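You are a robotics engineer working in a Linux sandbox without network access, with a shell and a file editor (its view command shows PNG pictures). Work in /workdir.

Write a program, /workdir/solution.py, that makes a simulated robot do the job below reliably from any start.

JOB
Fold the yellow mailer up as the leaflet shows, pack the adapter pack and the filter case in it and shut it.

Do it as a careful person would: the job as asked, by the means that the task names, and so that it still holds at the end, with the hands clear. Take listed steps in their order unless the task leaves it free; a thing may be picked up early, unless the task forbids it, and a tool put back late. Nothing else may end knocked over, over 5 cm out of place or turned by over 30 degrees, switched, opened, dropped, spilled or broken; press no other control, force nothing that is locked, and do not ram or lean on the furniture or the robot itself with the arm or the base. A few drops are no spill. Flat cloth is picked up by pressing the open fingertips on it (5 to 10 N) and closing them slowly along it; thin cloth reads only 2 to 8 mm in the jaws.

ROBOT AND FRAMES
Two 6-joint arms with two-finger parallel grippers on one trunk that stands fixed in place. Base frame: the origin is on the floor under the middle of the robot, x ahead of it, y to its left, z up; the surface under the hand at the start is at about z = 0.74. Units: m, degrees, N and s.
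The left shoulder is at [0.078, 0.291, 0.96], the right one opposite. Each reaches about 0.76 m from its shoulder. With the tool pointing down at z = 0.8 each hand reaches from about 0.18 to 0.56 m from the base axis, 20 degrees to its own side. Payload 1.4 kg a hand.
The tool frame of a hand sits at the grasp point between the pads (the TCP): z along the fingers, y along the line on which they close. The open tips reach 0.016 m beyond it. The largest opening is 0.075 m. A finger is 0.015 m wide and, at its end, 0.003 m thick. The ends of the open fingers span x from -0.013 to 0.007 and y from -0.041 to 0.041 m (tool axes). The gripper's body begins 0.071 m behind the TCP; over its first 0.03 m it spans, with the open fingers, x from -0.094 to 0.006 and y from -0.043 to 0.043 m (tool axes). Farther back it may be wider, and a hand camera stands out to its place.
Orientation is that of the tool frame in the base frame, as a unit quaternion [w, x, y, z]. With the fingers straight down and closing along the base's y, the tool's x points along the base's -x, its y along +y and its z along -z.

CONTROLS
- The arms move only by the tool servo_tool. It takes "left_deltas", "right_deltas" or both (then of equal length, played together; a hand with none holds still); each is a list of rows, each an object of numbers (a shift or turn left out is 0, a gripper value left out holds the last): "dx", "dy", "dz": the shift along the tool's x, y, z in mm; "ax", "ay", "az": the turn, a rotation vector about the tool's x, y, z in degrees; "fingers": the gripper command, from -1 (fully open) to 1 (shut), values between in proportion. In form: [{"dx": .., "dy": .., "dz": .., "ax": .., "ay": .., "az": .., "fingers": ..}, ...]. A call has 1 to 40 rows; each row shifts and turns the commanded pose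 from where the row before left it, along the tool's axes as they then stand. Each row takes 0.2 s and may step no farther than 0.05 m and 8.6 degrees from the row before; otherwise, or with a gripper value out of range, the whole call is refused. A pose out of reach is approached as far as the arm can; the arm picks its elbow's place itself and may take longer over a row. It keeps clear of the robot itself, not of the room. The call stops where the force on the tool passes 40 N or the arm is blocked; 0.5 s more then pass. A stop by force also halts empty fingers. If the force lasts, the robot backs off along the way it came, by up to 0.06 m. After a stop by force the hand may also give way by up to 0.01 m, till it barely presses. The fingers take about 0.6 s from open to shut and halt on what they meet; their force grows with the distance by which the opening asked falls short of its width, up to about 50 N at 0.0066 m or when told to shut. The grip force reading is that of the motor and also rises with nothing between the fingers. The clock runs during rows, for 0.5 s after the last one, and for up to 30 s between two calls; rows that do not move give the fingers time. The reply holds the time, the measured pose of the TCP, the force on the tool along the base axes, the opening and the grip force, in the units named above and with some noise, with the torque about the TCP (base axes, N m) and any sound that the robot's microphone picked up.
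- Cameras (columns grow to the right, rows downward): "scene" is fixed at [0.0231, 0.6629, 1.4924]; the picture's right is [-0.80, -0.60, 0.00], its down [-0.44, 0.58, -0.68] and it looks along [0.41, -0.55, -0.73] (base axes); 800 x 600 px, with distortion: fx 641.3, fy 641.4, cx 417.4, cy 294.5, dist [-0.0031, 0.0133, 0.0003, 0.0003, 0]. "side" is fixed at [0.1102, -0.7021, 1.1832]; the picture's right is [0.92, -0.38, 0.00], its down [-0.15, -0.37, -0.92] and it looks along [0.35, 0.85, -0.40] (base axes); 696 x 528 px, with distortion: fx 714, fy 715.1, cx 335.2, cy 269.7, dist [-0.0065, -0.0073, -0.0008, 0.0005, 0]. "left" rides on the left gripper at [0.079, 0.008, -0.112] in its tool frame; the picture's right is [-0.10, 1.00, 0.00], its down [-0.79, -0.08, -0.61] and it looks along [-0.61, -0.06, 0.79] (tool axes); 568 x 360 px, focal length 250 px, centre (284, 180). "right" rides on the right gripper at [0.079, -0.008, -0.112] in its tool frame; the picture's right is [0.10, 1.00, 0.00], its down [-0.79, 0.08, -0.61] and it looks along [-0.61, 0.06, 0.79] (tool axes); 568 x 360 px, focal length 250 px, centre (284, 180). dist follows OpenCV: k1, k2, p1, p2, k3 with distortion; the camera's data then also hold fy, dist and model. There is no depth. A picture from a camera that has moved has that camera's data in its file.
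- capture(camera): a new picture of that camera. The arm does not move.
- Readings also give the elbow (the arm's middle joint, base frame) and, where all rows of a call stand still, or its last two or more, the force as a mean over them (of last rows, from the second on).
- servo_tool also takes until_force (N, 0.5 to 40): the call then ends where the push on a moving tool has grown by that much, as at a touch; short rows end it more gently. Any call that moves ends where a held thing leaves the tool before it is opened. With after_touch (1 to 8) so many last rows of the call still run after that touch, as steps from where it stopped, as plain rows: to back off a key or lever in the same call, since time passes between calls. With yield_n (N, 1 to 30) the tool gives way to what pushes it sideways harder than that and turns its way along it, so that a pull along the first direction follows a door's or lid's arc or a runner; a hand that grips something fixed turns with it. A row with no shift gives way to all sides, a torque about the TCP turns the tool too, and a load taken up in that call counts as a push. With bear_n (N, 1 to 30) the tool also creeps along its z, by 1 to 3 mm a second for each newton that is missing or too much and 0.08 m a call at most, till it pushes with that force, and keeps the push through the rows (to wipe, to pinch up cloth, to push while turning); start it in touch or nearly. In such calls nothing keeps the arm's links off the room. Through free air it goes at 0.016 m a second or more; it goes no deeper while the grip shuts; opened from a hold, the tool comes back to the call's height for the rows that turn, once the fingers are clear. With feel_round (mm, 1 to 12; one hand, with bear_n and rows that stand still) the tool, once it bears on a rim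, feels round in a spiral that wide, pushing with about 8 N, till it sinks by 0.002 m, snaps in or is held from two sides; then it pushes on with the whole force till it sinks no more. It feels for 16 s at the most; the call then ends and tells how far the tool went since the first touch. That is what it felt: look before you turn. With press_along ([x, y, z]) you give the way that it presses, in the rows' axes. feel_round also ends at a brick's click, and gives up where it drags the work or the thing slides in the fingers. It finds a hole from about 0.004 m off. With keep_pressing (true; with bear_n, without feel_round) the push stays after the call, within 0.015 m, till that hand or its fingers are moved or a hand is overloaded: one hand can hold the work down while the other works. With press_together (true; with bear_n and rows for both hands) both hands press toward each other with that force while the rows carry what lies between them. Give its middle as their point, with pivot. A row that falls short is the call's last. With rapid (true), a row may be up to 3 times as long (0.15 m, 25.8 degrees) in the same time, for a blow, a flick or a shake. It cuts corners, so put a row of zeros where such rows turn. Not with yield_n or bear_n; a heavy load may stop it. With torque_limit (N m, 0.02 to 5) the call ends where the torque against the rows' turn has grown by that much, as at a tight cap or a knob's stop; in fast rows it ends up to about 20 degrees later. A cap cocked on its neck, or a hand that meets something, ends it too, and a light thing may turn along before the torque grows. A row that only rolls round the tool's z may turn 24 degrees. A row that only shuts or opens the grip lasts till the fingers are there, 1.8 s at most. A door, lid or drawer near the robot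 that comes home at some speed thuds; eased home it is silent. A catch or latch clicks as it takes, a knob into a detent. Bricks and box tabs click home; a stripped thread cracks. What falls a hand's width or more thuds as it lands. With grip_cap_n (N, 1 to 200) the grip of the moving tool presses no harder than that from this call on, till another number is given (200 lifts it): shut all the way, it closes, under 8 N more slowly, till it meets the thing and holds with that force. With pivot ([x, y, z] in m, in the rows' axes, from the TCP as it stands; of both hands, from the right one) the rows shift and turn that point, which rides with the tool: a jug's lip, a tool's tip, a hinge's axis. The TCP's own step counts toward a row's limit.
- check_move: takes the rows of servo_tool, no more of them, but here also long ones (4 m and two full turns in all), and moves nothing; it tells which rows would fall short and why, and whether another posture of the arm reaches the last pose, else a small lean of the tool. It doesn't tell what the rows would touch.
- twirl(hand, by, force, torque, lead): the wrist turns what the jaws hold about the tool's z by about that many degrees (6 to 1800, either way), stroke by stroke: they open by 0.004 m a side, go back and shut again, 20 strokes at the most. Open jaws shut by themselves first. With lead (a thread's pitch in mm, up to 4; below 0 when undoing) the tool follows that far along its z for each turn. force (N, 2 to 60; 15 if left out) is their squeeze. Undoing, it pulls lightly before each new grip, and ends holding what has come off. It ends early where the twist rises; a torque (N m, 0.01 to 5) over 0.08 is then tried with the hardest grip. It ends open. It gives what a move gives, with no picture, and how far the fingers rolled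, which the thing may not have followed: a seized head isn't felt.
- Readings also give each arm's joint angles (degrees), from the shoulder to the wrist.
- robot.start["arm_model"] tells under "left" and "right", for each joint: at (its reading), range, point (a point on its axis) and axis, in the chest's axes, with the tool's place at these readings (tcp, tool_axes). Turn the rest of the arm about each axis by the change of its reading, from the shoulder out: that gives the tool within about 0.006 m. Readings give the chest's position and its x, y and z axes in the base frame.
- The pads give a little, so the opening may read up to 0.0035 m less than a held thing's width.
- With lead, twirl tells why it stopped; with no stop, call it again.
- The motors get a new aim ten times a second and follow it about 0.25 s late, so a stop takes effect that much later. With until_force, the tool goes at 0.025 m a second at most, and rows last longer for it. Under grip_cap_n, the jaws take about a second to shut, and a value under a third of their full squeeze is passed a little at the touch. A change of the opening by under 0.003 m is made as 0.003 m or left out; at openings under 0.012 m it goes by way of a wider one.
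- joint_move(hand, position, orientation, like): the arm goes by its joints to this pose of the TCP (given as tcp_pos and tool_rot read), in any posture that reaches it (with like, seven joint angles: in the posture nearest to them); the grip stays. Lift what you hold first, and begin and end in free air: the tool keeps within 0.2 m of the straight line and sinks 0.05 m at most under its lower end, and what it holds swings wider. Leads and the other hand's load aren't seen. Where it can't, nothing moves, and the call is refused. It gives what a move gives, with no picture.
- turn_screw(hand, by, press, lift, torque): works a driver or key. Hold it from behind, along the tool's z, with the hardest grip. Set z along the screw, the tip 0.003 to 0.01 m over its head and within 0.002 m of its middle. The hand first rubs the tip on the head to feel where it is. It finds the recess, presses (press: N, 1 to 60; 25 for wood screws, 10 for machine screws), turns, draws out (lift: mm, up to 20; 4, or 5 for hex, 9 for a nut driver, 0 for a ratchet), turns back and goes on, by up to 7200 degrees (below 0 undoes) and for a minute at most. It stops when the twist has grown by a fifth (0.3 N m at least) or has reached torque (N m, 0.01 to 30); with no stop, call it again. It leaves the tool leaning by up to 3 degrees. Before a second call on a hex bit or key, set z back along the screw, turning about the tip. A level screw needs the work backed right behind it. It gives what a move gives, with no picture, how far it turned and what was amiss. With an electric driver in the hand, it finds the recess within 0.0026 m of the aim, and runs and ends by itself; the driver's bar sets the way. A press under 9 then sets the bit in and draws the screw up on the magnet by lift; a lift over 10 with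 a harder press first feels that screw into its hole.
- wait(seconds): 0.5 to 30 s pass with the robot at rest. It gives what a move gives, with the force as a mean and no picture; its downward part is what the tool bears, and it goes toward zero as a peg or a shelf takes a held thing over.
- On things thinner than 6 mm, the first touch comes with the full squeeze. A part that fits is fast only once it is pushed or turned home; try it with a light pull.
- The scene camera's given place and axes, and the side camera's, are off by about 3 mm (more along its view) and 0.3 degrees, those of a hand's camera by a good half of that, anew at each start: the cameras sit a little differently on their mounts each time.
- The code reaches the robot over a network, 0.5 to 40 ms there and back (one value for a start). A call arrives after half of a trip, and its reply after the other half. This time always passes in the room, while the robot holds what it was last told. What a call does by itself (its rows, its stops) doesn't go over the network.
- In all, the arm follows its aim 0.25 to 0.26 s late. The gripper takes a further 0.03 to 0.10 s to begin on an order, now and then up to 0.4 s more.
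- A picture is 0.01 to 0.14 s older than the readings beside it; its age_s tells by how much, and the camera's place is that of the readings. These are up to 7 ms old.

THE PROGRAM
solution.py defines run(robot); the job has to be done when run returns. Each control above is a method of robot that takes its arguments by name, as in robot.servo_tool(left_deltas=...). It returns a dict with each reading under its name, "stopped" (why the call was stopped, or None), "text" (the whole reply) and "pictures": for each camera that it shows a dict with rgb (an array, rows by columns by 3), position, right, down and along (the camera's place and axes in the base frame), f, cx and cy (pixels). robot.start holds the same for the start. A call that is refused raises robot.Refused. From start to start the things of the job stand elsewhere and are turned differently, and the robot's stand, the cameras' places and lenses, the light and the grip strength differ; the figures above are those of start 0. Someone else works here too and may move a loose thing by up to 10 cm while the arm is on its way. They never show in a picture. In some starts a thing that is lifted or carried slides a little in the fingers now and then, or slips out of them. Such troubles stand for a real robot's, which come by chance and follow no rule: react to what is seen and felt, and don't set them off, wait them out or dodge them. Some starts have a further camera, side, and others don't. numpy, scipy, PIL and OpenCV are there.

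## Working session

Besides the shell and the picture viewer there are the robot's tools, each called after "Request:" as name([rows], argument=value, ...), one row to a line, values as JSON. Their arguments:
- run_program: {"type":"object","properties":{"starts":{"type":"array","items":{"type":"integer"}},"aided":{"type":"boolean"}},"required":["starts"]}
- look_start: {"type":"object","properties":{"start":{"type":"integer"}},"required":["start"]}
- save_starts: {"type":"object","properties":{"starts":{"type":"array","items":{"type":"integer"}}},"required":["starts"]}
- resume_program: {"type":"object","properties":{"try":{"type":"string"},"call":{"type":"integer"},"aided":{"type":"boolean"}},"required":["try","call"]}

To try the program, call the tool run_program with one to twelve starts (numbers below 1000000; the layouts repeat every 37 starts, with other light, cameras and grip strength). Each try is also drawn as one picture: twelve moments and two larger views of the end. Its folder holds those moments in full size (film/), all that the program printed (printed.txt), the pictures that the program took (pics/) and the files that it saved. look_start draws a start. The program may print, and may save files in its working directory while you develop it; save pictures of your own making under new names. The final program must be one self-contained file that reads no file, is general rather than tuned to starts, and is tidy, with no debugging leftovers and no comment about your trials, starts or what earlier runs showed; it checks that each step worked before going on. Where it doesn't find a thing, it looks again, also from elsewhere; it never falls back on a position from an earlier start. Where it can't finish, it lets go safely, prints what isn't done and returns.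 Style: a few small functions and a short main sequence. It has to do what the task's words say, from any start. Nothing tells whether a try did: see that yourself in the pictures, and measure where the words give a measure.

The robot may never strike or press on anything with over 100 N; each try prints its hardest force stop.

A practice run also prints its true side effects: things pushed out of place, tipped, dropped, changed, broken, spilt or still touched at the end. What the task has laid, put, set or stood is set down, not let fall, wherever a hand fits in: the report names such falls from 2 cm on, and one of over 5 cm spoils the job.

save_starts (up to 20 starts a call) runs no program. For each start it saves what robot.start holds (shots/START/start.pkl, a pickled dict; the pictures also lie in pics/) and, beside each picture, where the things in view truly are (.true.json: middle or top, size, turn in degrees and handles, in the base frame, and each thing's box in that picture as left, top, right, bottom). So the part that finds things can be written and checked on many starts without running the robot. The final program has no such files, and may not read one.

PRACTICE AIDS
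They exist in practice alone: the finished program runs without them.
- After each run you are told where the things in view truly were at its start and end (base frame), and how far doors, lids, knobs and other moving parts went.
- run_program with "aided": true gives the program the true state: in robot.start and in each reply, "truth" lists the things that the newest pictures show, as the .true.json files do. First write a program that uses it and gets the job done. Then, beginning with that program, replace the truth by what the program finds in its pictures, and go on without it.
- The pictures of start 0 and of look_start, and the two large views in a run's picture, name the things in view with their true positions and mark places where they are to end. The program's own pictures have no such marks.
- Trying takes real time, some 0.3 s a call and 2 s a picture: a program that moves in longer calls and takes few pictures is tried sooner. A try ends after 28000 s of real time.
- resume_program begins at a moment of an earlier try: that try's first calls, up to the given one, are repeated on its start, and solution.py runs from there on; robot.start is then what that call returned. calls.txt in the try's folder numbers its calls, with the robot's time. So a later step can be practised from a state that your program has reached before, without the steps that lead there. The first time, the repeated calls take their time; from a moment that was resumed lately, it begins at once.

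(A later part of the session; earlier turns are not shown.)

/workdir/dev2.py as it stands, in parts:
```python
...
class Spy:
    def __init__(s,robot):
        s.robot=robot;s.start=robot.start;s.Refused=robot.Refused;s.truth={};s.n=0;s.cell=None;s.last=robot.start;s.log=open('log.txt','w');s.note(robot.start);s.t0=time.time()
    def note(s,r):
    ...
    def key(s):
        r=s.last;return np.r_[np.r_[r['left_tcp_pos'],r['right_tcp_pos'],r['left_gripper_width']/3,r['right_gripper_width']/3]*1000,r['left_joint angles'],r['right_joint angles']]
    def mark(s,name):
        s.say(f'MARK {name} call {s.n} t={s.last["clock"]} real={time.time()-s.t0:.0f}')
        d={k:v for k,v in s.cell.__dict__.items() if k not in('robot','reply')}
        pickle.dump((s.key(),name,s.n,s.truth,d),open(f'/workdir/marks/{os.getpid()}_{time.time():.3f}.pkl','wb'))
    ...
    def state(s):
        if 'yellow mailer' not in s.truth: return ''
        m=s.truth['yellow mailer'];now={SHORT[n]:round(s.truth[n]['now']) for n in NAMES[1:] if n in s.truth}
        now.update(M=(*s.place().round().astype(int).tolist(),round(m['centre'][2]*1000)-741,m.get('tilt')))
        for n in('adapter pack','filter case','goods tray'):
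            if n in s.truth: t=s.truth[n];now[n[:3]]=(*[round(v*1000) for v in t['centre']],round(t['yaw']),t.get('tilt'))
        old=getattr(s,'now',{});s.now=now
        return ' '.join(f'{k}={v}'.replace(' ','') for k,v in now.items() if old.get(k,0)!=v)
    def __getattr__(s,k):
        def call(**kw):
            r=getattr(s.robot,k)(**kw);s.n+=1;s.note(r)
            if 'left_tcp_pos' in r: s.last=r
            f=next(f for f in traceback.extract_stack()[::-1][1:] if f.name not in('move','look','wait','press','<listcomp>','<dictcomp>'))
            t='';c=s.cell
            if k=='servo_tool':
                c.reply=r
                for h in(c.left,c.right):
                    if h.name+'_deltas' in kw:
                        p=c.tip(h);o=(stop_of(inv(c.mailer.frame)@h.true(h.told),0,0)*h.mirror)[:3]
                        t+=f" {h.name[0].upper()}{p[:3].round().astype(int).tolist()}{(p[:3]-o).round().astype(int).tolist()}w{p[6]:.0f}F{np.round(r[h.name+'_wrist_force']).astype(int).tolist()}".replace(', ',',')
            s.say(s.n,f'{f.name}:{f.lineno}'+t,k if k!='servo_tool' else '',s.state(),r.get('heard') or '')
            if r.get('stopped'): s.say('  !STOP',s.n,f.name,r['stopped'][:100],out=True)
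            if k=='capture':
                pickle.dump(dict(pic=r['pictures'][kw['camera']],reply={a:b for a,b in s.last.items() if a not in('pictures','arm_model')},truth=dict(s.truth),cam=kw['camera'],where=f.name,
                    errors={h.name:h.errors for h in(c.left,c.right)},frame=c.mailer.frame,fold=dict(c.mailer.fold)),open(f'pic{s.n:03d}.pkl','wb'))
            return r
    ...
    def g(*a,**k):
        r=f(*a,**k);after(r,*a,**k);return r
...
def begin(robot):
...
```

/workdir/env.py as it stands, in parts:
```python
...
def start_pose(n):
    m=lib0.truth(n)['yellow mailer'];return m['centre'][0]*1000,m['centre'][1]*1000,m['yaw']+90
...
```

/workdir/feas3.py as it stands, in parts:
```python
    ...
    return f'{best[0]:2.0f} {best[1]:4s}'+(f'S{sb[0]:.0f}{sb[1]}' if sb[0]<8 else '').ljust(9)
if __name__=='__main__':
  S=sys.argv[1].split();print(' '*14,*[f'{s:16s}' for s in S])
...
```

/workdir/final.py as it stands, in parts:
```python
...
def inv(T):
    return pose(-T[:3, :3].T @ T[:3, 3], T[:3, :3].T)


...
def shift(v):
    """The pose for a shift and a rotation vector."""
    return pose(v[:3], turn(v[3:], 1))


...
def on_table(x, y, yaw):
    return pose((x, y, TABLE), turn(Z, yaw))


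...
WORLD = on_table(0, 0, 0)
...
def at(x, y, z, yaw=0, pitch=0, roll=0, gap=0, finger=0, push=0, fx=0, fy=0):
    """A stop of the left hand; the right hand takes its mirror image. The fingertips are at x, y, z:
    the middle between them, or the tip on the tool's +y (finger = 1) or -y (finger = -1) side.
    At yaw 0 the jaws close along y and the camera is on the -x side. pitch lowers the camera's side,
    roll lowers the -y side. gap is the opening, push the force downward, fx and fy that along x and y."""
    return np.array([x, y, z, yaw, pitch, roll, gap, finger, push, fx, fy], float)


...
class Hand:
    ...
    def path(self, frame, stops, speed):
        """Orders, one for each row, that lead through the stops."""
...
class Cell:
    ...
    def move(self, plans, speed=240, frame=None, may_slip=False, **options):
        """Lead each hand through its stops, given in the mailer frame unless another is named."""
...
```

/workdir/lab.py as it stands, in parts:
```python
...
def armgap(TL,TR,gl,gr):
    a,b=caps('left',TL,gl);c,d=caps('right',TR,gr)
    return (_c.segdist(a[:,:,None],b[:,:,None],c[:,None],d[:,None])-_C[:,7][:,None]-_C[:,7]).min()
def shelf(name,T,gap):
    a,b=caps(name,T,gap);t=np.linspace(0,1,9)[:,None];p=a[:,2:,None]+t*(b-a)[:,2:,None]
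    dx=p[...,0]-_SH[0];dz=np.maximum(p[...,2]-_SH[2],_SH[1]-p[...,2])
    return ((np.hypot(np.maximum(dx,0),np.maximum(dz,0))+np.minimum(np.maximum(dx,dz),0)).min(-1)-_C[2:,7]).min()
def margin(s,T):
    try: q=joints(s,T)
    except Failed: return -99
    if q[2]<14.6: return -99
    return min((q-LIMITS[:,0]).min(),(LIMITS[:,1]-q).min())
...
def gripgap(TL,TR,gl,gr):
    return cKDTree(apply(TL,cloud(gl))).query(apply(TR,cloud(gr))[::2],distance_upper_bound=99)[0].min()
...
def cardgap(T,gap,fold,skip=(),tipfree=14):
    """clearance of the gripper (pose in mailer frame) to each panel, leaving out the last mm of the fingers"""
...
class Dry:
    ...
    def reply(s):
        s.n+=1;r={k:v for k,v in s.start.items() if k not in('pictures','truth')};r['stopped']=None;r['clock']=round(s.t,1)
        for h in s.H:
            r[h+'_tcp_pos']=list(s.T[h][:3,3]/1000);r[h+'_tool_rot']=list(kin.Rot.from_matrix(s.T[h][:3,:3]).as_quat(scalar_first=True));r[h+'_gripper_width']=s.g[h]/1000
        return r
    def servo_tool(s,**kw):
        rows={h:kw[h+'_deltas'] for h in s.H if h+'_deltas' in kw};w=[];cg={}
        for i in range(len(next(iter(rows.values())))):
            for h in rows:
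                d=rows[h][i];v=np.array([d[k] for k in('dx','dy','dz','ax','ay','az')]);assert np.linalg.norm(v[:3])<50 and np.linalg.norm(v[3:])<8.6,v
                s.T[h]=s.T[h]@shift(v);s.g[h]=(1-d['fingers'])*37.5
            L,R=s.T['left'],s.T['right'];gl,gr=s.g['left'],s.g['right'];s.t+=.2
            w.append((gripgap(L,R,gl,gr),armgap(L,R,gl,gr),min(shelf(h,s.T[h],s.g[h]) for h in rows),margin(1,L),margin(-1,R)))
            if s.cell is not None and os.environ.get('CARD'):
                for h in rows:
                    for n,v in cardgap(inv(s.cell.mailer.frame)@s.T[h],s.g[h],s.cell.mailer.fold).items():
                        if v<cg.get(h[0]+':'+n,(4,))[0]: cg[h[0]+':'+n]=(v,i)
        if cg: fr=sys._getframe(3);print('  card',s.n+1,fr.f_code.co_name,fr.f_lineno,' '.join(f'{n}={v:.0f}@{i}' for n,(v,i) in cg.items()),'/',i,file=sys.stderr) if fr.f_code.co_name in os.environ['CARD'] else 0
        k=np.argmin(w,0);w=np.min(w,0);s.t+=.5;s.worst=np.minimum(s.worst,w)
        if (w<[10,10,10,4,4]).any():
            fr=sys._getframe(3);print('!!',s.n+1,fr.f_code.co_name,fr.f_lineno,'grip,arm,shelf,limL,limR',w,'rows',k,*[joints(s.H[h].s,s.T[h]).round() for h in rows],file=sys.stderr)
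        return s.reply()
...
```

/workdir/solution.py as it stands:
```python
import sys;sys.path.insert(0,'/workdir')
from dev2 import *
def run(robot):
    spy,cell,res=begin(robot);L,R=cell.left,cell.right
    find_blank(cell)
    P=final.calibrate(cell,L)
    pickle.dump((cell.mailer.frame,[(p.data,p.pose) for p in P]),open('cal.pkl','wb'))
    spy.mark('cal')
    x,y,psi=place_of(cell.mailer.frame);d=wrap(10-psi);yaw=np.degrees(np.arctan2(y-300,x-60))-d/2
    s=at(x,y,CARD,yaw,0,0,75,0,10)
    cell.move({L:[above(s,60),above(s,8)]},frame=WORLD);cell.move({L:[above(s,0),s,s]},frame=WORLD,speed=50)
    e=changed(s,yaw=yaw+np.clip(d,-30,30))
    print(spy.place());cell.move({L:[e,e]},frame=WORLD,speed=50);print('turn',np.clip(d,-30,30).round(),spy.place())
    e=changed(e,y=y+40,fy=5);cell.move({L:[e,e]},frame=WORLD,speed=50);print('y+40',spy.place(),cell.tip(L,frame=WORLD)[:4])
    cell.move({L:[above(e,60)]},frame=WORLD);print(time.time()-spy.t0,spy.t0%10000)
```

Request:
run_program(starts=[4,3,14,13,25,33], aided=true)

```text
start 4: the program crashed; ended at 2 s after 1 calls; force stops 0; side effects: none; picture: runs/069_start4/film.png
truly, at the start (base frame, m): yellow mailer middle [0.317, 0.136, 0.741], turned -151.0 degrees; adapter pack middle [0.286, -0.217, 0.753], turned 14.0 degrees; yellow mailer inside top [0.319, 0.133, 0.743], turned -151.0 degrees; filter case middle [0.308, -0.305, 0.752], turned 14.0 degrees; goods tray middle [0.297, -0.261, 0.746], turned 14.0 degrees; yellow mailer right lid wing middle [0.316, -0.064, 0.741], turned to 0.0 degrees (shut 90.0, open 0.0); yellow mailer tuck flap middle [0.442, -0.085, 0.741], turned to -0.0 degrees (shut 90.0, open 0.0); yellow mailer back wall middle [0.36, 0.06, 0.741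], turned to -0.0 degrees (shut 90.0, open 0.0); yellow mailer lid middle [0.402, -0.014, 0.741], turned to -0.0 degrees (shut 90.0, open 0.0); yellow mailer front wall middle [0.275, 0.212, 0.741], turned to 0.0 degrees (shut 90.0, open 0.0); yellow mailer right outer wall middle [0.214, 0.078, 0.741], turned to -0.0 degrees (shut 90.0, open 0.0); yellow mailer right back ear middle [0.264, 0.007, 0.741], turned to 0.0 degrees (shut 90.0, open 0.0); yellow mailer left outer wall middle [0.421, 0.194, 0.741], turned to -0.0 degrees (shut 90.0, open 0.0); yellow mailer right wall top middle [0.184, 0.061, 0.741], turned to 0.0 degrees (shut 90.0, open 0.0); yellow mailer right front ear middle [0.179, 0.157, 0.741], turned to -0.0 degrees (shut 90.0, open 0.0); yellow mailer left back ear middle [0.455, 0.115, 0.741], turned to 0.0 degrees (shut 90.0, open 0.0)
truly, at the end (base frame, m): yellow mailer middle [0.317, 0.136, 0.741], turned -151.0 degrees; adapter pack middle [0.286, -0.217, 0.753], turned 14.0 degrees; yellow mailer inside top [0.319, 0.133, 0.743], turned -151.0 degrees; filter case middle [0.308, -0.305, 0.752], turned 14.0 degrees; goods tray middle [0.297, -0.261, 0.746], turned 14.0 degrees; yellow mailer left front ear middle [0.371, 0.265, 0.741], turned to -0.0 degrees (shut 90.0, open 0.0); teal t-shirt middle [0.569, -0.432, 0.79], its own corners (two of the hem, then the upper outer ends) [[0.526, -0.53, 0.746], [0.544, -0.498, 0.745], [0.609, -0.529, 0.775], [0.594, -0.528, 0.748]], the middle of its top edge [0.59, -0.373, 0.823], 12% lying open; yellow mailer front wall middle [0.275, 0.212, 0.741], turned to 0.0 degrees (shut 90.0, open 0.0); yellow mailer left wall top middle [0.45, 0.211, 0.741], turned to 0.0 degrees (shut 90.0, open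 0.0); yellow mailer left outer wall middle [0.421, 0.194, 0.741], turned to -0.0 degrees (shut 90.0, open 0.0); washing basket middle [0.575, -0.428, 0.775], turned 180.0 degrees; yellow mailer left inner wall middle [0.479, 0.227, 0.741], turned to 0.0 degrees (shut 90.0, open 0.0); yellow mailer right front ear middle [0.179, 0.157, 0.741], turned to -0.0 degrees (shut 90.0, open 0.0); yellow mailer left back ear middle [0.455, 0.115, 0.741], turned to 0.0 degrees (shut 90.0, open 0.0); yellow mailer tuck flap middle [0.442, -0.085, 0.741], turned to -0.0 degrees (shut 90.0, open 0.0); yellow mailer right lid wing middle [0.316, -0.064, 0.741], turned to 0.0 degrees (shut 90.0, open 0.0)
truly, parts that move: yellow mailer right lid wing turns from 90 (shut) to 0 (open) degrees: 0 at the start, 0 to 0 on the way, 0 at the end; yellow mailer tuck flap turns from 90 (shut) to 0 (open) degrees: -0 at the start, -0 to -0 on the way, -0 at the end; yellow mailer back wall turns from 90 (shut) to 0 (open) degrees: -0 at the start, -0 to -0 on the way, -0 at the end; yellow mailer lid turns from 90 (shut) to 0 (open) degrees: -0 at the start, -0 to -0 on the way, -0 at the end; yellow mailer front wall turns from 90 (shut) to 0 (open) degrees: 0 at the start, 0 to 0 on the way, 0 at the end; yellow mailer right outer wall turns from 90 (shut) to 0 (open) degrees: -0 at the start, -0 to -0 on the way, -0 at the end; yellow mailer right back ear turns from 90 (shut) to 0 (open) degrees: 0 at the start, 0 to 0 on the way, 0 at the end; yellow mailer left outer wall turns from 90 (shut) to 0 (open) degrees: -0 at the start, -0 to -0 on the way, -0 at the end
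Traceback (most recent call last):
  File "solution.py", line 5, in run
    find_blank(cell)
    ~~~~~~~~~~^^^^^^
  File "/workdir/final.py", line 627, in find_blank
    cell.move({hand: [at(320, 400, 250, -45 * attempt, 0, 0, OPEN)] * 3 for hand in (cell.left, cell.right)}, frame=WORLD)
    ~~~~~~~~~^^^^^^^^^^^^^^^^^^^^^^^^^^^^^^^^^^^^^^^^^^^^^^^^^^^^^^^^^^^^^^^^^^^^^^^^^^^^^^^^^^^^^^^^^^^^^^^^^^^^^^^^^^^^^
  File "/workdir/final.py", line 557, in move
    self.reply = self.robot.servo_tool(**rows, **options)
                 ~~~~~~~~~~~~~~~~~~~~~^^^^^^^^^^^^^^^^^^^
  File "/workdir/dev2.py", line 54, in call
    s.say(s.n,f'{f.name}:{f.lineno}'+t,k if k!='servo_tool' else '',s.state(),r.get('heard') or '')
                                                                    ~~~~~~~^^
  File "/workdir/dev2.py", line 41, in state
    return ' '.join(f'{k}={v}'.replace(' ','') for k,v in now.items() if old.get(k,0)!=v)
           ~~~~~~~~^^^^^^^^^^^^^^^^^^^^^^^^^^^^^^^^^^^^^^^^^^^^^^^^^^^^^^^^^^^^^^^^^^^^^^
  File "/workdir/dev2.py", line 41, in <genexpr>
    return ' '.join(f'{k}={v}'.replace(' ','') for k,v in now.items() if old.get(k,0)!=v)
                                                                         ^^^^^^^
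AttributeError: 'function' object has no attribute 'get'

start 3: the program crashed; ended at 2 s after 1 calls; force stops 0; side effects: none; picture: runs/069_start3/film.png
truly, at the start (base frame, m): yellow mailer middle [0.515, 0.279, 0.741], turned -90.0 degrees; adapter pack middle [0.462, -0.115, 0.753], turned 92.0 degrees; yellow mailer inside top [0.519, 0.279, 0.743], turned -90.0 degrees; filter case middle [0.552, -0.112, 0.752], turned 92.0 degrees; yellow mailer left front ear middle [0.429, 0.389, 0.741], turned to -0.0 degrees (shut 90.0, open 0.0); yellow mailer left inner wall middle [0.514, 0.465, 0.741], turned to 0.0 degrees (shut 90.0, open 0.0); yellow mailer left wall top middle [0.514, 0.432, 0.741], turned to 0.0 degrees (shut 90.0, open 0.0); yellow mailer left outer wall middle [0.514, 0.398, 0.741], turned to -0.0 degrees (shut 90.0, open 0.0); yellow mailer front wall middle [0.428, 0.279, 0.741], turned to 0.0 degrees (shut 90.0, open 0.0); goods tray middle [0.507, -0.113, 0.746], turned 92.0 degrees; yellow mailer left back ear middle [0.6, 0.389, 0.741], turned to 0.0 degrees (shut 90.0, open 0.0)
truly, at the end (base frame, m): yellow mailer middle [0.515, 0.279, 0.741], turned -90.0 degrees; adapter pack middle [0.462, -0.115, 0.753], turned 92.0 degrees; yellow mailer inside top [0.519, 0.279, 0.743], turned -90.0 degrees; filter case middle [0.552, -0.112, 0.752], turned 92.0 degrees; yellow mailer left front ear middle [0.429, 0.389, 0.741], turned to -0.0 degrees (shut 90.0, open 0.0); yellow mailer front wall middle [0.428, 0.279, 0.741], turned to 0.0 degrees (shut 90.0, open 0.0); yellow mailer left outer wall middle [0.514, 0.398, 0.741], turned to -0.0 degrees (shut 90.0, open 0.0); yellow mailer left wall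 top middle [0.514, 0.432, 0.741], turned to 0.0 degrees (shut 90.0, open 0.0); yellow mailer left inner wall middle [0.514, 0.465, 0.741], turned to 0.0 degrees (shut 90.0, open 0.0); yellow mailer right front ear middle [0.429, 0.169, 0.741], turned to -0.0 degrees (shut 90.0, open 0.0); yellow mailer left back ear middle [0.6, 0.389, 0.741], turned to 0.0 degrees (shut 90.0, open 0.0); yellow mailer back wall middle [0.602, 0.279, 0.741], turned to -0.0 degrees (shut 90.0, open 0.0); yellow mailer right outer wall middle [0.515, 0.16, 0.741], turned to -0.0 degrees (shut 90.0, open 0.0); yellow mailer right wall top middle [0.515, 0.126, 0.741], turned to 0.0 degrees (shut 90.0, open 0.0); goods tray middle [0.507, -0.113, 0.746], turned 92.0 degrees; yellow mailer right back ear middle [0.6, 0.169, 0.741], turned to 0.0 degrees (shut 90.0, open 0.0)
truly, parts that move: yellow mailer left front ear turns from 90 (shut) to 0 (open) degrees: -0 at the start, -0 to -0 on the way, -0 at the end; yellow mailer left inner wall turns from 90 (shut) to 0 (open) degrees: 0 at the start, 0 to 0 on the way, 0 at the end; yellow mailer left wall top turns from 90 (shut) to 0 (open) degrees: 0 at the start, 0 to 0 on the way, 0 at the end; yellow mailer left outer wall turns from 90 (shut) to 0 (open) degrees: -0 at the start, -0 to -0 on the way, -0 at the end; yellow mailer front wall turns from 90 (shut) to 0 (open) degrees: 0 at the start, 0 to 0 on the way, 0 at the end; yellow mailer left back ear turns from 90 (shut) to 0 (open) degrees: 0 at the start, 0 to 0 on the way, 0 at the end; yellow mailer right front ear turns from 90 (shut) to 0 (open) degrees: -0 at the start, -0 to -0 on the way, -0 at the end; yellow mailer back wall turns from 90 (shut) to 0 (open) degrees: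 -0 at the start, -0 to -0 on the way, -0 at the end
Traceback (most recent call last):
  File "solution.py", line 5, in run
    find_blank(cell)
    ~~~~~~~~~~^^^^^^
  File "/workdir/final.py", line 627, in find_blank
    cell.move({hand: [at(320, 400, 250, -45 * attempt, 0, 0, OPEN)] * 3 for hand in (cell.left, cell.right)}, frame=WORLD)
    ~~~~~~~~~^^^^^^^^^^^^^^^^^^^^^^^^^^^^^^^^^^^^^^^^^^^^^^^^^^^^^^^^^^^^^^^^^^^^^^^^^^^^^^^^^^^^^^^^^^^^^^^^^^^^^^^^^^^^^
  File "/workdir/final.py", line 557, in move
    self.reply = self.robot.servo_tool(**rows, **options)
                 ~~~~~~~~~~~~~~~~~~~~~^^^^^^^^^^^^^^^^^^^
  File "/workdir/dev2.py", line 54, in call
    s.say(s.n,f'{f.name}:{f.lineno}'+t,k if k!='servo_tool' else '',s.state(),r.get('heard') or '')
                                                                    ~~~~~~~^^
  File "/workdir/dev2.py", line 41, in state
    return ' '.join(f'{k}={v}'.replace(' ','') for k,v in now.items() if old.get(k,0)!=v)
           ~~~~~~~~^^^^^^^^^^^^^^^^^^^^^^^^^^^^^^^^^^^^^^^^^^^^^^^^^^^^^^^^^^^^^^^^^^^^^^
  File "/workdir/dev2.py", line 41, in <genexpr>
    return ' '.join(f'{k}={v}'.replace(' ','') for k,v in now.items() if old.get(k,0)!=v)
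                                                                         ^^^^^^^
AttributeError: 'function' object has no attribute 'get'

start 14: the program crashed; ended at 3 s after 1 calls; force stops 0; side effects: none; picture: runs/069_start14/film.png
truly, at the start (base frame, m): yellow mailer middle [0.306, 0.061, 0.741], turned -64.0 degrees; adapter pack middle [0.251, -0.255, 0.753], turned 80.0 degrees; yellow mailer inside top [0.31, 0.063, 0.743], turned -64.0 degrees; filter case middle [0.34, -0.271, 0.752], turned 80.0 degrees; goods tray middle [0.295, -0.263, 0.746], turned 80.0 degrees; yellow mailer front wall middle [0.228, 0.023, 0.741], turned to 0.0 degrees (shut 90.0, open 0.0); yellow mailer left front ear middle [0.181, 0.122, 0.741], turned to -0.0 degrees (shut 90.0, open 0.0); yellow mailer left outer wall middle [0.254, 0.168, 0.741], turned to -0.0 degrees (shut 90.0, open 0.0); yellow mailer back wall middle [0.384, 0.099, 0.741], turned to -0.0 degrees (shut 90.0, open 0.0); yellow mailer right front ear middle [0.278, -0.075, 0.741], turned to -0.0 degrees (shut 90.0, open 0.0); yellow mailer left wall top middle [0.239, 0.198, 0.741], turned to 0.0 degrees (shut 90.0, open 0.0); yellow mailer right outer wall middle [0.359, -0.046, 0.741], turned to -0.0 degrees (shut 90.0, open 0.0); yellow mailer left back ear middle [0.334, 0.197, 0.741], turned to 0.0 degrees (shut 90.0, open 0.0); yellow mailer right inner wall middle [0.388, -0.106, 0.741], turned to 0.0 degrees (shut 90.0, open 0.0); yellow mailer left inner wall middle [0.224, 0.228, 0.741], turned to 0.0 degrees (shut 90.0, open 0.0); yellow mailer right wall top middle [0.374, -0.076, 0.741], turned to 0.0 degrees (shut 90.0, open 0.0)
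truly, at the end (base frame, m): yellow mailer middle [0.306, 0.061, 0.741], turned -64.0 degrees; adapter pack middle [0.251, -0.255, 0.753], turned 80.0 degrees; yellow mailer inside top [0.31, 0.063, 0.743], turned -64.0 degrees; filter case middle [0.34, -0.271, 0.752], turned 80.0 degrees; goods tray middle [0.295, -0.263, 0.746], turned 80.0 degrees; yellow mailer left lid wing middle [0.418, 0.227, 0.741], turned to 0.0 degrees (shut 90.0, open 0.0); yellow mailer left inner wall middle [0.224, 0.228, 0.741], turned to 0.0 degrees (shut 90.0, open 0.0); yellow mailer left back ear middle [0.334, 0.197, 0.741], turned to 0.0 degrees (shut 90.0, open 0.0); yellow mailer left wall top middle [0.239, 0.198, 0.741], turned to 0.0 degrees (shut 90.0, open 0.0); teal t-shirt middle [0.569, -0.532, 0.79], its own corners (two of the hem, then the upper outer ends) [[0.526, -0.63, 0.746], [0.544, -0.598, 0.745], [0.609, -0.629, 0.775], [0.594, -0.628, 0.748]], the middle of its top edge [0.59, -0.473, 0.823], 12% lying open; yellow mailer left outer wall middle [0.254, 0.168, 0.741], turned to -0.0 degrees (shut 90.0, open 0.0); washing basket middle [0.575, -0.528, 0.775], turned 180.0 degrees; yellow mailer lid middle [0.461, 0.137, 0.741], turned to -0.0 degrees (shut 90.0, open 0.0); yellow mailer right inner wall middle [0.388, -0.106, 0.741], turned to 0.0 degrees (shut 90.0, open 0.0); yellow mailer back wall middle [0.384, 0.099, 0.741], turned to -0.0 degrees (shut 90.0, open 0.0); yellow mailer tuck flap middle [0.534, 0.173, 0.741], turned to -0.0 degrees (shut 90.0, open 0.0)
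truly, parts that move: yellow mailer front wall turns from 90 (shut) to 0 (open) degrees: 0 at the start, 0 to 0 on the way, 0 at the end; yellow mailer left front ear turns from 90 (shut) to 0 (open) degrees: -0 at the start, -0 to -0 on the way, -0 at the end; yellow mailer left outer wall turns from 90 (shut) to 0 (open) degrees: -0 at the start, -0 to -0 on the way, -0 at the end; yellow mailer back wall turns from 90 (shut) to 0 (open) degrees: -0 at the start, -0 to -0 on the way, -0 at the end; yellow mailer right front ear turns from 90 (shut) to 0 (open) degrees: -0 at the start, -0 to -0 on the way, -0 at the end; yellow mailer left wall top turns from 90 (shut) to 0 (open) degrees: 0 at the start, 0 to 0 on the way, 0 at the end; yellow mailer right outer wall turns from 90 (shut) to 0 (open) degrees: -0 at the start, -0 to -0 on the way, -0 at the end; yellow mailer left back ear turns from 90 (shut) to 0 (open) degrees: 0 at the start, 0 to 0 on the way, 0 at the end
Traceback (most recent call last):
  File "solution.py", line 5, in run
    find_blank(cell)
    ~~~~~~~~~~^^^^^^
  File "/workdir/final.py", line 627, in find_blank
    cell.move({hand: [at(320, 400, 250, -45 * attempt, 0, 0, OPEN)] * 3 for hand in (cell.left, cell.right)}, frame=WORLD)
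    ~~~~~~~~~^^^^^^^^^^^^^^^^^^^^^^^^^^^^^^^^^^^^^^^^^^^^^^^^^^^^^^^^^^^^^^^^^^^^^^^^^^^^^^^^^^^^^^^^^^^^^^^^^^^^^^^^^^^^^
  File "/workdir/final.py", line 557, in move
    self.reply = self.robot.servo_tool(**rows, **options)
                 ~~~~~~~~~~~~~~~~~~~~~^^^^^^^^^^^^^^^^^^^
  File "/workdir/dev2.py", line 54, in call
    s.say(s.n,f'{f.name}:{f.lineno}'+t,k if k!='servo_tool' else '',s.state(),r.get('heard') or '')
                                                                    ~~~~~~~^^
  File "/workdir/dev2.py", line 41, in state
    return ' '.join(f'{k}={v}'.replace(' ','') for k,v in now.items() if old.get(k,0)!=v)
           ~~~~~~~~^^^^^^^^^^^^^^^^^^^^^^^^^^^^^^^^^^^^^^^^^^^^^^^^^^^^^^^^^^^^^^^^^^^^^^
  File "/workdir/dev2.py", line 41, in <genexpr>
    return ' '.join(f'{k}={v}'.replace(' ','') for k,v in now.items() if old.get(k,0)!=v)
                                                                         ^^^^^^^
AttributeError: 'function' object has no attribute 'get'

start 13: the program crashed; ended at 2 s after 1 calls; force stops 0; side effects: none; picture: runs/069_start13/film.png
truly, at the start (base frame, m): yellow mailer middle [0.33, 0.175, 0.741], turned -123.0 degrees; adapter pack middle [0.526, -0.135, 0.753], turned -90.0 degrees; yellow mailer inside top [0.333, 0.173, 0.743], turned -123.0 degrees; filter case middle [0.436, -0.135, 0.752], turned -90.0 degrees; yellow mailer front wall middle [0.257, 0.223, 0.741], turned to 0.0 degrees (shut 90.0, open 0.0); yellow mailer left front ear middle [0.319, 0.314, 0.741], turned to -0.0 degrees (shut 90.0, open 0.0); yellow mailer right front ear middle [0.198, 0.131, 0.741], turned to -0.0 degrees (shut 90.0, open 0.0); yellow mailer left outer wall middle [0.395, 0.275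, 0.741], turned to -0.0 degrees (shut 90.0, open 0.0); yellow mailer left wall top middle [0.414, 0.303, 0.741], turned to 0.0 degrees (shut 90.0, open 0.0); yellow mailer left inner wall middle [0.432, 0.331, 0.741], turned to 0.0 degrees (shut 90.0, open 0.0); yellow mailer right outer wall middle [0.264, 0.076, 0.741], turned to -0.0 degrees (shut 90.0, open 0.0); yellow mailer right wall top middle [0.245, 0.048, 0.741], turned to 0.0 degrees (shut 90.0, open 0.0); yellow mailer back wall middle [0.402, 0.127, 0.741], turned to -0.0 degrees (shut 90.0, open 0.0); yellow mailer left back ear middle [0.462, 0.22, 0.741], turned to 0.0 degrees (shut 90.0, open 0.0); yellow mailer right inner wall middle [0.227, 0.02, 0.741], turned to 0.0 degrees (shut 90.0, open 0.0); yellow mailer right back ear middle [0.341, 0.037, 0.741], turned to 0.0 degrees (shut 90.0, open 0.0)
truly, at the end (base frame, m): yellow mailer middle [0.33, 0.175, 0.741], turned -123.0 degrees; adapter pack middle [0.526, -0.135, 0.753], turned -90.0 degrees; yellow mailer inside top [0.333, 0.173, 0.743], turned -123.0 degrees; filter case middle [0.436, -0.135, 0.752], turned -90.0 degrees; yellow mailer left front ear middle [0.319, 0.314, 0.741], turned to -0.0 degrees (shut 90.0, open 0.0); yellow mailer left inner wall middle [0.432, 0.331, 0.741], turned to 0.0 degrees (shut 90.0, open 0.0); yellow mailer left wall top middle [0.414, 0.303, 0.741], turned to 0.0 degrees (shut 90.0, open 0.0); yellow mailer left outer wall middle [0.395, 0.275, 0.741], turned to -0.0 degrees (shut 90.0, open 0.0); yellow mailer front wall middle [0.257, 0.223, 0.741], turned to 0.0 degrees (shut 90.0, open 0.0); yellow mailer left back ear middle [0.462, 0.22, 0.741], turned to 0.0 degrees (shut 90.0, open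 0.0); teal t-shirt middle [0.619, -0.332, 0.79], its own corners (two of the hem, then the upper outer ends) [[0.576, -0.43, 0.746], [0.595, -0.398, 0.745], [0.659, -0.428, 0.775], [0.644, -0.428, 0.748]], the middle of its top edge [0.641, -0.273, 0.823], 12% lying open; yellow mailer back wall middle [0.402, 0.127, 0.741], turned to -0.0 degrees (shut 90.0, open 0.0); washing basket middle [0.625, -0.328, 0.775], turned 180.0 degrees; yellow mailer right front ear middle [0.198, 0.131, 0.741], turned to -0.0 degrees (shut 90.0, open 0.0); goods tray middle [0.481, -0.135, 0.746], turned -90.0 degrees; yellow mailer left lid wing middle [0.529, 0.163, 0.741], turned to 0.0 degrees (shut 90.0, open 0.0)
truly, parts that move: yellow mailer front wall turns from 90 (shut) to 0 (open) degrees: 0 at the start, 0 to 0 on the way, 0 at the end; yellow mailer left front ear turns from 90 (shut) to 0 (open) degrees: -0 at the start, -0 to -0 on the way, -0 at the end; yellow mailer right front ear turns from 90 (shut) to 0 (open) degrees: -0 at the start, -0 to -0 on the way, -0 at the end; yellow mailer left outer wall turns from 90 (shut) to 0 (open) degrees: -0 at the start, -0 to -0 on the way, -0 at the end; yellow mailer left wall top turns from 90 (shut) to 0 (open) degrees: 0 at the start, 0 to 0 on the way, 0 at the end; yellow mailer left inner wall turns from 90 (shut) to 0 (open) degrees: 0 at the start, 0 to 0 on the way, 0 at the end; yellow mailer right outer wall turns from 90 (shut) to 0 (open) degrees: -0 at the start, -0 to -0 on the way, -0 at the end; yellow mailer right wall top turns from 90 (shut) to 0 (open) degrees: 0 at the start, 0 to 0 on the way, 0 at the end
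Traceback (most recent call last):
  File "solution.py", line 5, in run
    find_blank(cell)
    ~~~~~~~~~~^^^^^^
  File "/workdir/final.py", line 627, in find_blank
    cell.move({hand: [at(320, 400, 250, -45 * attempt, 0, 0, OPEN)] * 3 for hand in (cell.left, cell.right)}, frame=WORLD)
    ~~~~~~~~~^^^^^^^^^^^^^^^^^^^^^^^^^^^^^^^^^^^^^^^^^^^^^^^^^^^^^^^^^^^^^^^^^^^^^^^^^^^^^^^^^^^^^^^^^^^^^^^^^^^^^^^^^^^^^
  File "/workdir/final.py", line 557, in move
    self.reply = self.robot.servo_tool(**rows, **options)
                 ~~~~~~~~~~~~~~~~~~~~~^^^^^^^^^^^^^^^^^^^
  File "/workdir/dev2.py", line 54, in call
    s.say(s.n,f'{f.name}:{f.lineno}'+t,k if k!='servo_tool' else '',s.state(),r.get('heard') or '')
                                                                    ~~~~~~~^^
  File "/workdir/dev2.py", line 41, in state
    return ' '.join(f'{k}={v}'.replace(' ','') for k,v in now.items() if old.get(k,0)!=v)
           ~~~~~~~~^^^^^^^^^^^^^^^^^^^^^^^^^^^^^^^^^^^^^^^^^^^^^^^^^^^^^^^^^^^^^^^^^^^^^^
  File "/workdir/dev2.py", line 41, in <genexpr>
    return ' '.join(f'{k}={v}'.replace(' ','') for k,v in now.items() if old.get(k,0)!=v)
                                                                         ^^^^^^^
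AttributeError: 'function' object has no attribute 'get'

start 25: the program crashed; ended at 2 s after 1 calls; force stops 0; side effects: none; picture: runs/069_start25/film.png
truly, at the start (base frame, m): yellow mailer middle [0.4, 0.303, 0.741], turned 140.0 degrees; adapter pack middle [0.432, -0.092, 0.753], turned -56.0 degrees; yellow mailer inside top [0.397, 0.3, 0.743], turned 140.0 degrees; filter case middle [0.358, -0.142, 0.752], turned -56.0 degrees; yellow mailer right outer wall middle [0.309, 0.38, 0.741], turned to -0.0 degrees (shut 90.0, open 0.0); yellow mailer front wall middle [0.456, 0.369, 0.741], turned to 0.0 degrees (shut 90.0, open 0.0); yellow mailer back wall middle [0.343, 0.236, 0.741], turned to -0.0 degrees (shut 90.0, open 0.0); yellow mailer right front ear middle [0.372, 0.439, 0.741], turned to -0.0 degrees (shut 90.0, open 0.0); yellow mailer right wall top middle [0.283, 0.402, 0.741], turned to 0.0 degrees (shut 90.0, open 0.0); yellow mailer right back ear middle [0.261, 0.309, 0.741], turned to 0.0 degrees (shut 90.0, open 0.0); yellow mailer right inner wall middle [0.258, 0.423, 0.741], turned to 0.0 degrees (shut 90.0, open 0.0); yellow mailer left outer wall middle [0.49, 0.226, 0.741], turned to -0.0 degrees (shut 90.0, open 0.0); yellow mailer left front ear middle [0.539, 0.297, 0.741], turned to -0.0 degrees (shut 90.0, open 0.0); yellow mailer left back ear middle [0.428, 0.166, 0.741], turned to 0.0 degrees (shut 90.0, open 0.0); yellow mailer lid middle [0.288, 0.171, 0.741], turned to -0.0 degrees (shut 90.0, open 0.0); yellow mailer right lid wing middle [0.212, 0.235, 0.741], turned to 0.0 degrees (shut 90.0, open 0.0)
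truly, at the end (base frame, m): yellow mailer middle [0.4, 0.303, 0.741], turned 140.0 degrees; adapter pack middle [0.432, -0.092, 0.753], turned -56.0 degrees; yellow mailer inside top [0.397, 0.3, 0.743], turned 140.0 degrees; filter case middle [0.358, -0.142, 0.752], turned -56.0 degrees; yellow mailer right outer wall middle [0.309, 0.38, 0.741], turned to -0.0 degrees (shut 90.0, open 0.0); yellow mailer right wall top middle [0.283, 0.402, 0.741], turned to 0.0 degrees (shut 90.0, open 0.0); yellow mailer right front ear middle [0.372, 0.439, 0.741], turned to -0.0 degrees (shut 90.0, open 0.0); yellow mailer right inner wall middle [0.258, 0.423, 0.741], turned to 0.0 degrees (shut 90.0, open 0.0); yellow mailer right back ear middle [0.261, 0.309, 0.741], turned to 0.0 degrees (shut 90.0, open 0.0); yellow mailer front wall middle [0.456, 0.369, 0.741], turned to 0.0 degrees (shut 90.0, open 0.0); yellow mailer back wall middle [0.343, 0.236, 0.741], turned to -0.0 degrees (shut 90.0, open 0.0); yellow mailer right lid wing middle [0.212, 0.235, 0.741], turned to 0.0 degrees (shut 90.0, open 0.0); yellow mailer lid middle [0.288, 0.171, 0.741], turned to -0.0 degrees (shut 90.0, open 0.0); yellow mailer left front ear middle [0.539, 0.297, 0.741], turned to -0.0 degrees (shut 90.0, open 0.0); yellow mailer left outer wall middle [0.49, 0.226, 0.741], turned to -0.0 degrees (shut 90.0, open 0.0); yellow mailer left back ear middle [0.428, 0.166, 0.741], turned to 0.0 degrees (shut 90.0, open 0.0)
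truly, parts that move: yellow mailer right outer wall turns from 90 (shut) to 0 (open) degrees: -0 at the start, -0 to -0 on the way, -0 at the end; yellow mailer front wall turns from 90 (shut) to 0 (open) degrees: 0 at the start, 0 to 0 on the way, 0 at the end; yellow mailer back wall turns from 90 (shut) to 0 (open) degrees: -0 at the start, -0 to -0 on the way, -0 at the end; yellow mailer right front ear turns from 90 (shut) to 0 (open) degrees: -0 at the start, -0 to -0 on the way, -0 at the end; yellow mailer right wall top turns from 90 (shut) to 0 (open) degrees: 0 at the start, 0 to 0 on the way, 0 at the end; yellow mailer right back ear turns from 90 (shut) to 0 (open) degrees: 0 at the start, 0 to 0 on the way, 0 at the end; yellow mailer right inner wall turns from 90 (shut) to 0 (open) degrees: 0 at the start, 0 to 0 on the way, 0 at the end; yellow mailer left outer wall turns from 90 (shut) to 0 (open) degrees: -0 at the start, -0 to -0 on the way, -0 at the end
Traceback (most recent call last):
  File "solution.py", line 5, in run
    find_blank(cell)
    ~~~~~~~~~~^^^^^^
  File "/workdir/final.py", line 627, in find_blank
    cell.move({hand: [at(320, 400, 250, -45 * attempt, 0, 0, OPEN)] * 3 for hand in (cell.left, cell.right)}, frame=WORLD)
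    ~~~~~~~~~^^^^^^^^^^^^^^^^^^^^^^^^^^^^^^^^^^^^^^^^^^^^^^^^^^^^^^^^^^^^^^^^^^^^^^^^^^^^^^^^^^^^^^^^^^^^^^^^^^^^^^^^^^^^^
  File "/workdir/final.py", line 557, in move
    self.reply = self.robot.servo_tool(**rows, **options)
                 ~~~~~~~~~~~~~~~~~~~~~^^^^^^^^^^^^^^^^^^^
  File "/workdir/dev2.py", line 54, in call
    s.say(s.n,f'{f.name}:{f.lineno}'+t,k if k!='servo_tool' else '',s.state(),r.get('heard') or '')
                                                                    ~~~~~~~^^
  File "/workdir/dev2.py", line 41, in state
    return ' '.join(f'{k}={v}'.replace(' ','') for k,v in now.items() if old.get(k,0)!=v)
           ~~~~~~~~^^^^^^^^^^^^^^^^^^^^^^^^^^^^^^^^^^^^^^^^^^^^^^^^^^^^^^^^^^^^^^^^^^^^^^
  File "/workdir/dev2.py", line 41, in <genexpr>
    return ' '.join(f'{k}={v}'.replace(' ','') for k,v in now.items() if old.get(k,0)!=v)
                                                                         ^^^^^^^
AttributeError: 'function' object has no attribute 'get'

start 33: the program crashed; ended at 3 s after 1 calls; force stops 0; side effects: none; picture: runs/069_start33/film.png
truly, at the start (base frame, m): yellow mailer middle [0.301, 0.151, 0.741], turned -19.0 degrees; adapter pack middle [0.285, -0.273, 0.753], turned 26.0 degrees; yellow mailer inside top [0.302, 0.155, 0.743], turned -19.0 degrees; filter case middle [0.325, -0.353, 0.752], turned 26.0 degrees; yellow mailer front wall middle [0.272, 0.069, 0.741], turned to 0.0 degrees (shut 90.0, open 0.0); yellow mailer right front ear middle [0.377, 0.034, 0.741], turned to -0.0 degrees (shut 90.0, open 0.0); yellow mailer right outer wall middle [0.413, 0.112, 0.741], turned to -0.0 degrees (shut 90.0, open 0.0); yellow mailer right wall top middle [0.445, 0.101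, 0.741], turned to 0.0 degrees (shut 90.0, open 0.0); yellow mailer back wall middle [0.33, 0.233, 0.741], turned to -0.0 degrees (shut 90.0, open 0.0); yellow mailer left front ear middle [0.169, 0.107, 0.741], turned to -0.0 degrees (shut 90.0, open 0.0); yellow mailer right back ear middle [0.433, 0.196, 0.741], turned to 0.0 degrees (shut 90.0, open 0.0); yellow mailer left outer wall middle [0.189, 0.19, 0.741], turned to -0.0 degrees (shut 90.0, open 0.0); yellow mailer right inner wall middle [0.477, 0.09, 0.741], turned to 0.0 degrees (shut 90.0, open 0.0); yellow mailer left wall top middle [0.157, 0.202, 0.741], turned to -0.0 degrees (shut 90.0, open 0.0); yellow mailer left back ear middle [0.226, 0.268, 0.741], turned to 0.0 degrees (shut 90.0, open 0.0); yellow mailer lid middle [0.358, 0.314, 0.741], turned to -0.0 degrees (shut 90.0, open 0.0)
truly, at the end (base frame, m): yellow mailer middle [0.301, 0.151, 0.741], turned -19.0 degrees; adapter pack middle [0.285, -0.273, 0.753], turned 26.0 degrees; yellow mailer inside top [0.302, 0.155, 0.743], turned -19.0 degrees; filter case middle [0.325, -0.353, 0.752], turned 26.0 degrees; yellow mailer tuck flap middle [0.385, 0.391, 0.741], turned to -0.0 degrees (shut 90.0, open 0.0); yellow mailer left lid wing middle [0.264, 0.347, 0.741], turned to 0.0 degrees (shut 90.0, open 0.0); goods tray middle [0.305, -0.313, 0.746], turned 26.0 degrees; yellow mailer lid middle [0.358, 0.314, 0.741], turned to -0.0 degrees (shut 90.0, open 0.0); yellow mailer left back ear middle [0.226, 0.268, 0.741], turned to 0.0 degrees (shut 90.0, open 0.0); yellow mailer back wall middle [0.33, 0.233, 0.741], turned to -0.0 degrees (shut 90.0, open 0.0); yellow mailer right lid wing middle [0.452, 0.282, 0.741], turned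 to 0.0 degrees (shut 90.0, open 0.0); teal t-shirt middle [0.569, -0.482, 0.79], its own corners (two of the hem, then the upper outer ends) [[0.526, -0.58, 0.746], [0.544, -0.548, 0.745], [0.609, -0.579, 0.775], [0.594, -0.578, 0.748]], the middle of its top edge [0.59, -0.423, 0.823], 12% lying open; yellow mailer right back ear middle [0.433, 0.196, 0.741], turned to 0.0 degrees (shut 90.0, open 0.0); washing basket middle [0.575, -0.478, 0.775], turned 180.0 degrees; yellow mailer left outer wall middle [0.189, 0.19, 0.741], turned to -0.0 degrees (shut 90.0, open 0.0); yellow mailer left wall top middle [0.157, 0.202, 0.741], turned to -0.0 degrees (shut 90.0, open 0.0)
truly, parts that move: yellow mailer front wall turns from 90 (shut) to 0 (open) degrees: 0 at the start, 0 to 0 on the way, 0 at the end; yellow mailer right front ear turns from 90 (shut) to 0 (open) degrees: -0 at the start, -0 to -0 on the way, -0 at the end; yellow mailer right outer wall turns from 90 (shut) to 0 (open) degrees: -0 at the start, -0 to -0 on the way, -0 at the end; yellow mailer right wall top turns from 90 (shut) to 0 (open) degrees: 0 at the start, 0 to 0 on the way, 0 at the end; yellow mailer back wall turns from 90 (shut) to 0 (open) degrees: -0 at the start, -0 to -0 on the way, -0 at the end; yellow mailer left front ear turns from 90 (shut) to 0 (open) degrees: -0 at the start, -0 to -0 on the way, -0 at the end; yellow mailer right back ear turns from 90 (shut) to 0 (open) degrees: 0 at the start, 0 to 0 on the way, 0 at the end; yellow mailer left outer wall turns from 90 (shut) to 0 (open) degrees: -0 at the start, -0 to -0 on the way, -0 at the end
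Traceback (most recent call last):
  File "solution.py", line 5, in run
    find_blank(cell)
    ~~~~~~~~~~^^^^^^
  File "/workdir/final.py", line 627, in find_blank
    cell.move({hand: [at(320, 400, 250, -45 * attempt, 0, 0, OPEN)] * 3 for hand in (cell.left, cell.right)}, frame=WORLD)
    ~~~~~~~~~^^^^^^^^^^^^^^^^^^^^^^^^^^^^^^^^^^^^^^^^^^^^^^^^^^^^^^^^^^^^^^^^^^^^^^^^^^^^^^^^^^^^^^^^^^^^^^^^^^^^^^^^^^^^^
  File "/workdir/final.py", line 557, in move
    self.reply = self.robot.servo_tool(**rows, **options)
                 ~~~~~~~~~~~~~~~~~~~~~^^^^^^^^^^^^^^^^^^^
  File "/workdir/dev2.py", line 54, in call
    s.say(s.n,f'{f.name}:{f.lineno}'+t,k if k!='servo_tool' else '',s.state(),r.get('heard') or '')
                                                                    ~~~~~~~^^
  File "/workdir/dev2.py", line 41, in state
    return ' '.join(f'{k}={v}'.replace(' ','') for k,v in now.items() if old.get(k,0)!=v)
           ~~~~~~~~^^^^^^^^^^^^^^^^^^^^^^^^^^^^^^^^^^^^^^^^^^^^^^^^^^^^^^^^^^^^^^^^^^^^^^
  File "/workdir/dev2.py", line 41, in <genexpr>
    return ' '.join(f'{k}={v}'.replace(' ','') for k,v in now.items() if old.get(k,0)!=v)
                                                                         ^^^^^^^
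AttributeError: 'function' object has no attribute 'get'
```

```bash
cd /workdir; python - <<'E'
s=open('dev2.py').read()
s=s.replace("s.cell=None;s.last","s.cell=None;s.now={};s.last").replace("old=getattr(s,'now',{})","old=s.now")
s=s.replace("""        d={k:v for k,v in s.cell""","""        if os.environ.get('DRY'): return
        d={k:v for k,v in s.cell""").replace("if k=='capture':","if k=='capture' and not os.environ.get('DRY'):")
s+='''def guarded(f):
    def run(robot):
        try: f(*begin(robot))
        except Exception as e: print('ENDED',repr(e)[:150],[f'{t.name}:{t.lineno}' for t in traceback.extract_tb(e.__traceback__)][1:])
    return run
'''
open('dev2.py','w').write(s)
s=open('solution.py').read()
s=s.replace("def run(robot):\n    spy,cell,res=begin(robot);","@guarded\ndef run(spy,cell,res):\n    ")
open('solution.py','w').write(s)
E
cat > dry2.py <<'E'
"""kinematic dry run of solution.py with the looking stubbed out"""
import os,sys;os.environ['DRY']='1';os.makedirs('/tmp/dry',exist_ok=True);sys.path.insert(0,'/workdir')
import numpy as np,lab,lib0,env,final,traceback
from final import *
os.chdir('/tmp/dry')
class Dry(lab.Dry):
    cell=None
    def servo_tool(s,**kw):
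        rows={h:kw[h+'_deltas'] for h in s.H if h+'_deltas' in kw};w=[];cg={}
        f=next(f for f in traceback.extract_stack()[::-1][1:] if f.name not in('move','call','press'))
        for i in range(len(next(iter(rows.values())))):
            for h in rows:
                d=rows[h][i];v=np.array([d[k] for k in('dx','dy','dz','ax','ay','az')]);assert np.linalg.norm(v[:3])<50 and np.linalg.norm(v[3:])<8.6,v
                s.T[h]=s.T[h]@shift(v);s.g[h]=(1-d['fingers'])*37.5
            L,R=s.T['left'],s.T['right'];gl,gr=s.g['left'],s.g['right'];s.t+=.2
            w.append((lab.gripgap(L,R,gl,gr) if np.linalg.norm(L[:3,3]-R[:3,3])<300 else 99,lab.armgap(L,R,gl,gr),min(lab.shelf(h,s.T[h],s.g[h]) for h in rows),lab.margin(1,L),lab.margin(-1,R)))
            if f.name in os.environ.get('CARD','').split():
                m=CELL[0].mailer
                for h in rows:
                    for n,v in lab.cardgap(inv(m.frame)@s.T[h],s.g[h],m.fold).items():
                        if v<cg.get(h[0]+':'+n,(4,))[0]: cg[h[0]+':'+n]=(v,i)
        if cg: print('  card',f.name,f.lineno,' '.join(f'{n}={v:.0f}@{i}' for n,(v,i) in cg.items()),'/',i)
        k=np.argmin(w,0);w=np.min(w,0);s.t+=.5;s.worst=np.minimum(s.worst,w)
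        if (w<[8,8,6,3,3]).any(): print('!!',f.name,f.lineno,'grip,arm,shelf,limL,limR',w.round(),'rows',k,'/',i)
        r=s.reply();r['heard']='click'
        if 'good' in f.name or 'pack' in f.name or 'carry' in f.name: r['right_gripper_width']=max(r['right_gripper_width'],.0535)
        return r
CELL=[]
def stub(n):
    def find_blank(cell):
        CELL[:]=[cell];cell.move({h:[at(320,400,250,0,0,0,75)] for h in(cell.left,cell.right)},frame=WORLD);cell.mailer.frame=on_table(*env.start_pose(n))
    final.find_blank=find_blank
    final.fit=lambda P,m,*a:(m,1);final.match_outline=lambda P,m,*a:m;final.locate=lambda P,g,l:(g[0],1);final.outline_share=lambda *a:1
    final.solve_errors=lambda S,f:(0,f)
    if os.path.exists('/workdir/stubs.py'): exec(open('/workdir/stubs.py').read(),{**globals(),'n':n})
if __name__=='__main__':
    import runpy
    for n in map(int,sys.argv[1:] or [0]):
        stub(n);import dev2,importlib;importlib.reload(dev2);d=Dry(n);runpy.run_path('/workdir/solution.py')['run'](d);print('dry',n,d.n,'calls',round(d.t),'s',d.worst)
E
python dry2.py 4 3 14 13 25 33
```

```text
  solved 0.0 [5] [317. 136. -61.] [317. 136. -61.]
[317. 136. -61.]
turn 30.0 [317. 136. -61.]
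y+40 [317. 136. -61.] [312.3 187.3  -0.3 -38.6]
0.35504603385925293 577.7482764720917
dry 4 17 calls 21 s [99.  99.  57.8  6.   6. ]
  solved 0.0 [5] [515. 279.   0.] [515. 279.   0.]
[515. 279.   0.]
turn 10.0 [515. 279.   0.]
y+40 [515. 279.   0.] [514.7 330.6  -5.1   1.8]
0.3563406467437744 578.110625743866
dry 3 17 calls 20 s [99.  99.  98.4  6.   6. ]
  solved 0.0 [5] [306.  61.  26.] [306.  61.  26.]
[306.  61.  26.]
turn -16.0 [306.  61.  26.]
y+40 [306.  61.  26.] [299.9 115.   -0.9 -52.6]
0.3580307960510254 578.472983121872
dry 14 17 calls 20 s [99.  99.  57.8  6.   6. ]
  solved 0.0 [5] [330. 175. -33.] [330. 175. -33.]
[330. 175. -33.]
turn 30.0 [330. 175. -33.]
y+40 [330. 175. -33.] [327.3 225.6  -0.7 -17. ]
0.34268689155578613 578.8371298313141
dry 13 17 calls 21 s [99.  99.  56.5  6.   6. ]
  solved 0.0 [5] [ 400.  303. -130.] [ 400.  303. -130.]
[ 400.  303. -130.]
turn 30.0 [ 400.  303. -130.]
y+40 [ 400.  303. -130.] [399.3 350.2  -0.9 -39.9]
0.3287372589111328 579.1871893405914
dry 25 17 calls 20 s [99.  99.  64.9  6.   6. ]
  solved 0.0 [5] [301. 151.  71.] [301. 151.  71.]
[301. 151.  71.]
turn -30.0 [301. 151.  71.]
y+40 [301. 151.  71.] [296.9 202.   -0.  -31.8]
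0.3961460590362549 579.5217757225037
dry 33 17 calls 21 s [99.  99.  38.3  6.   6. ]
```

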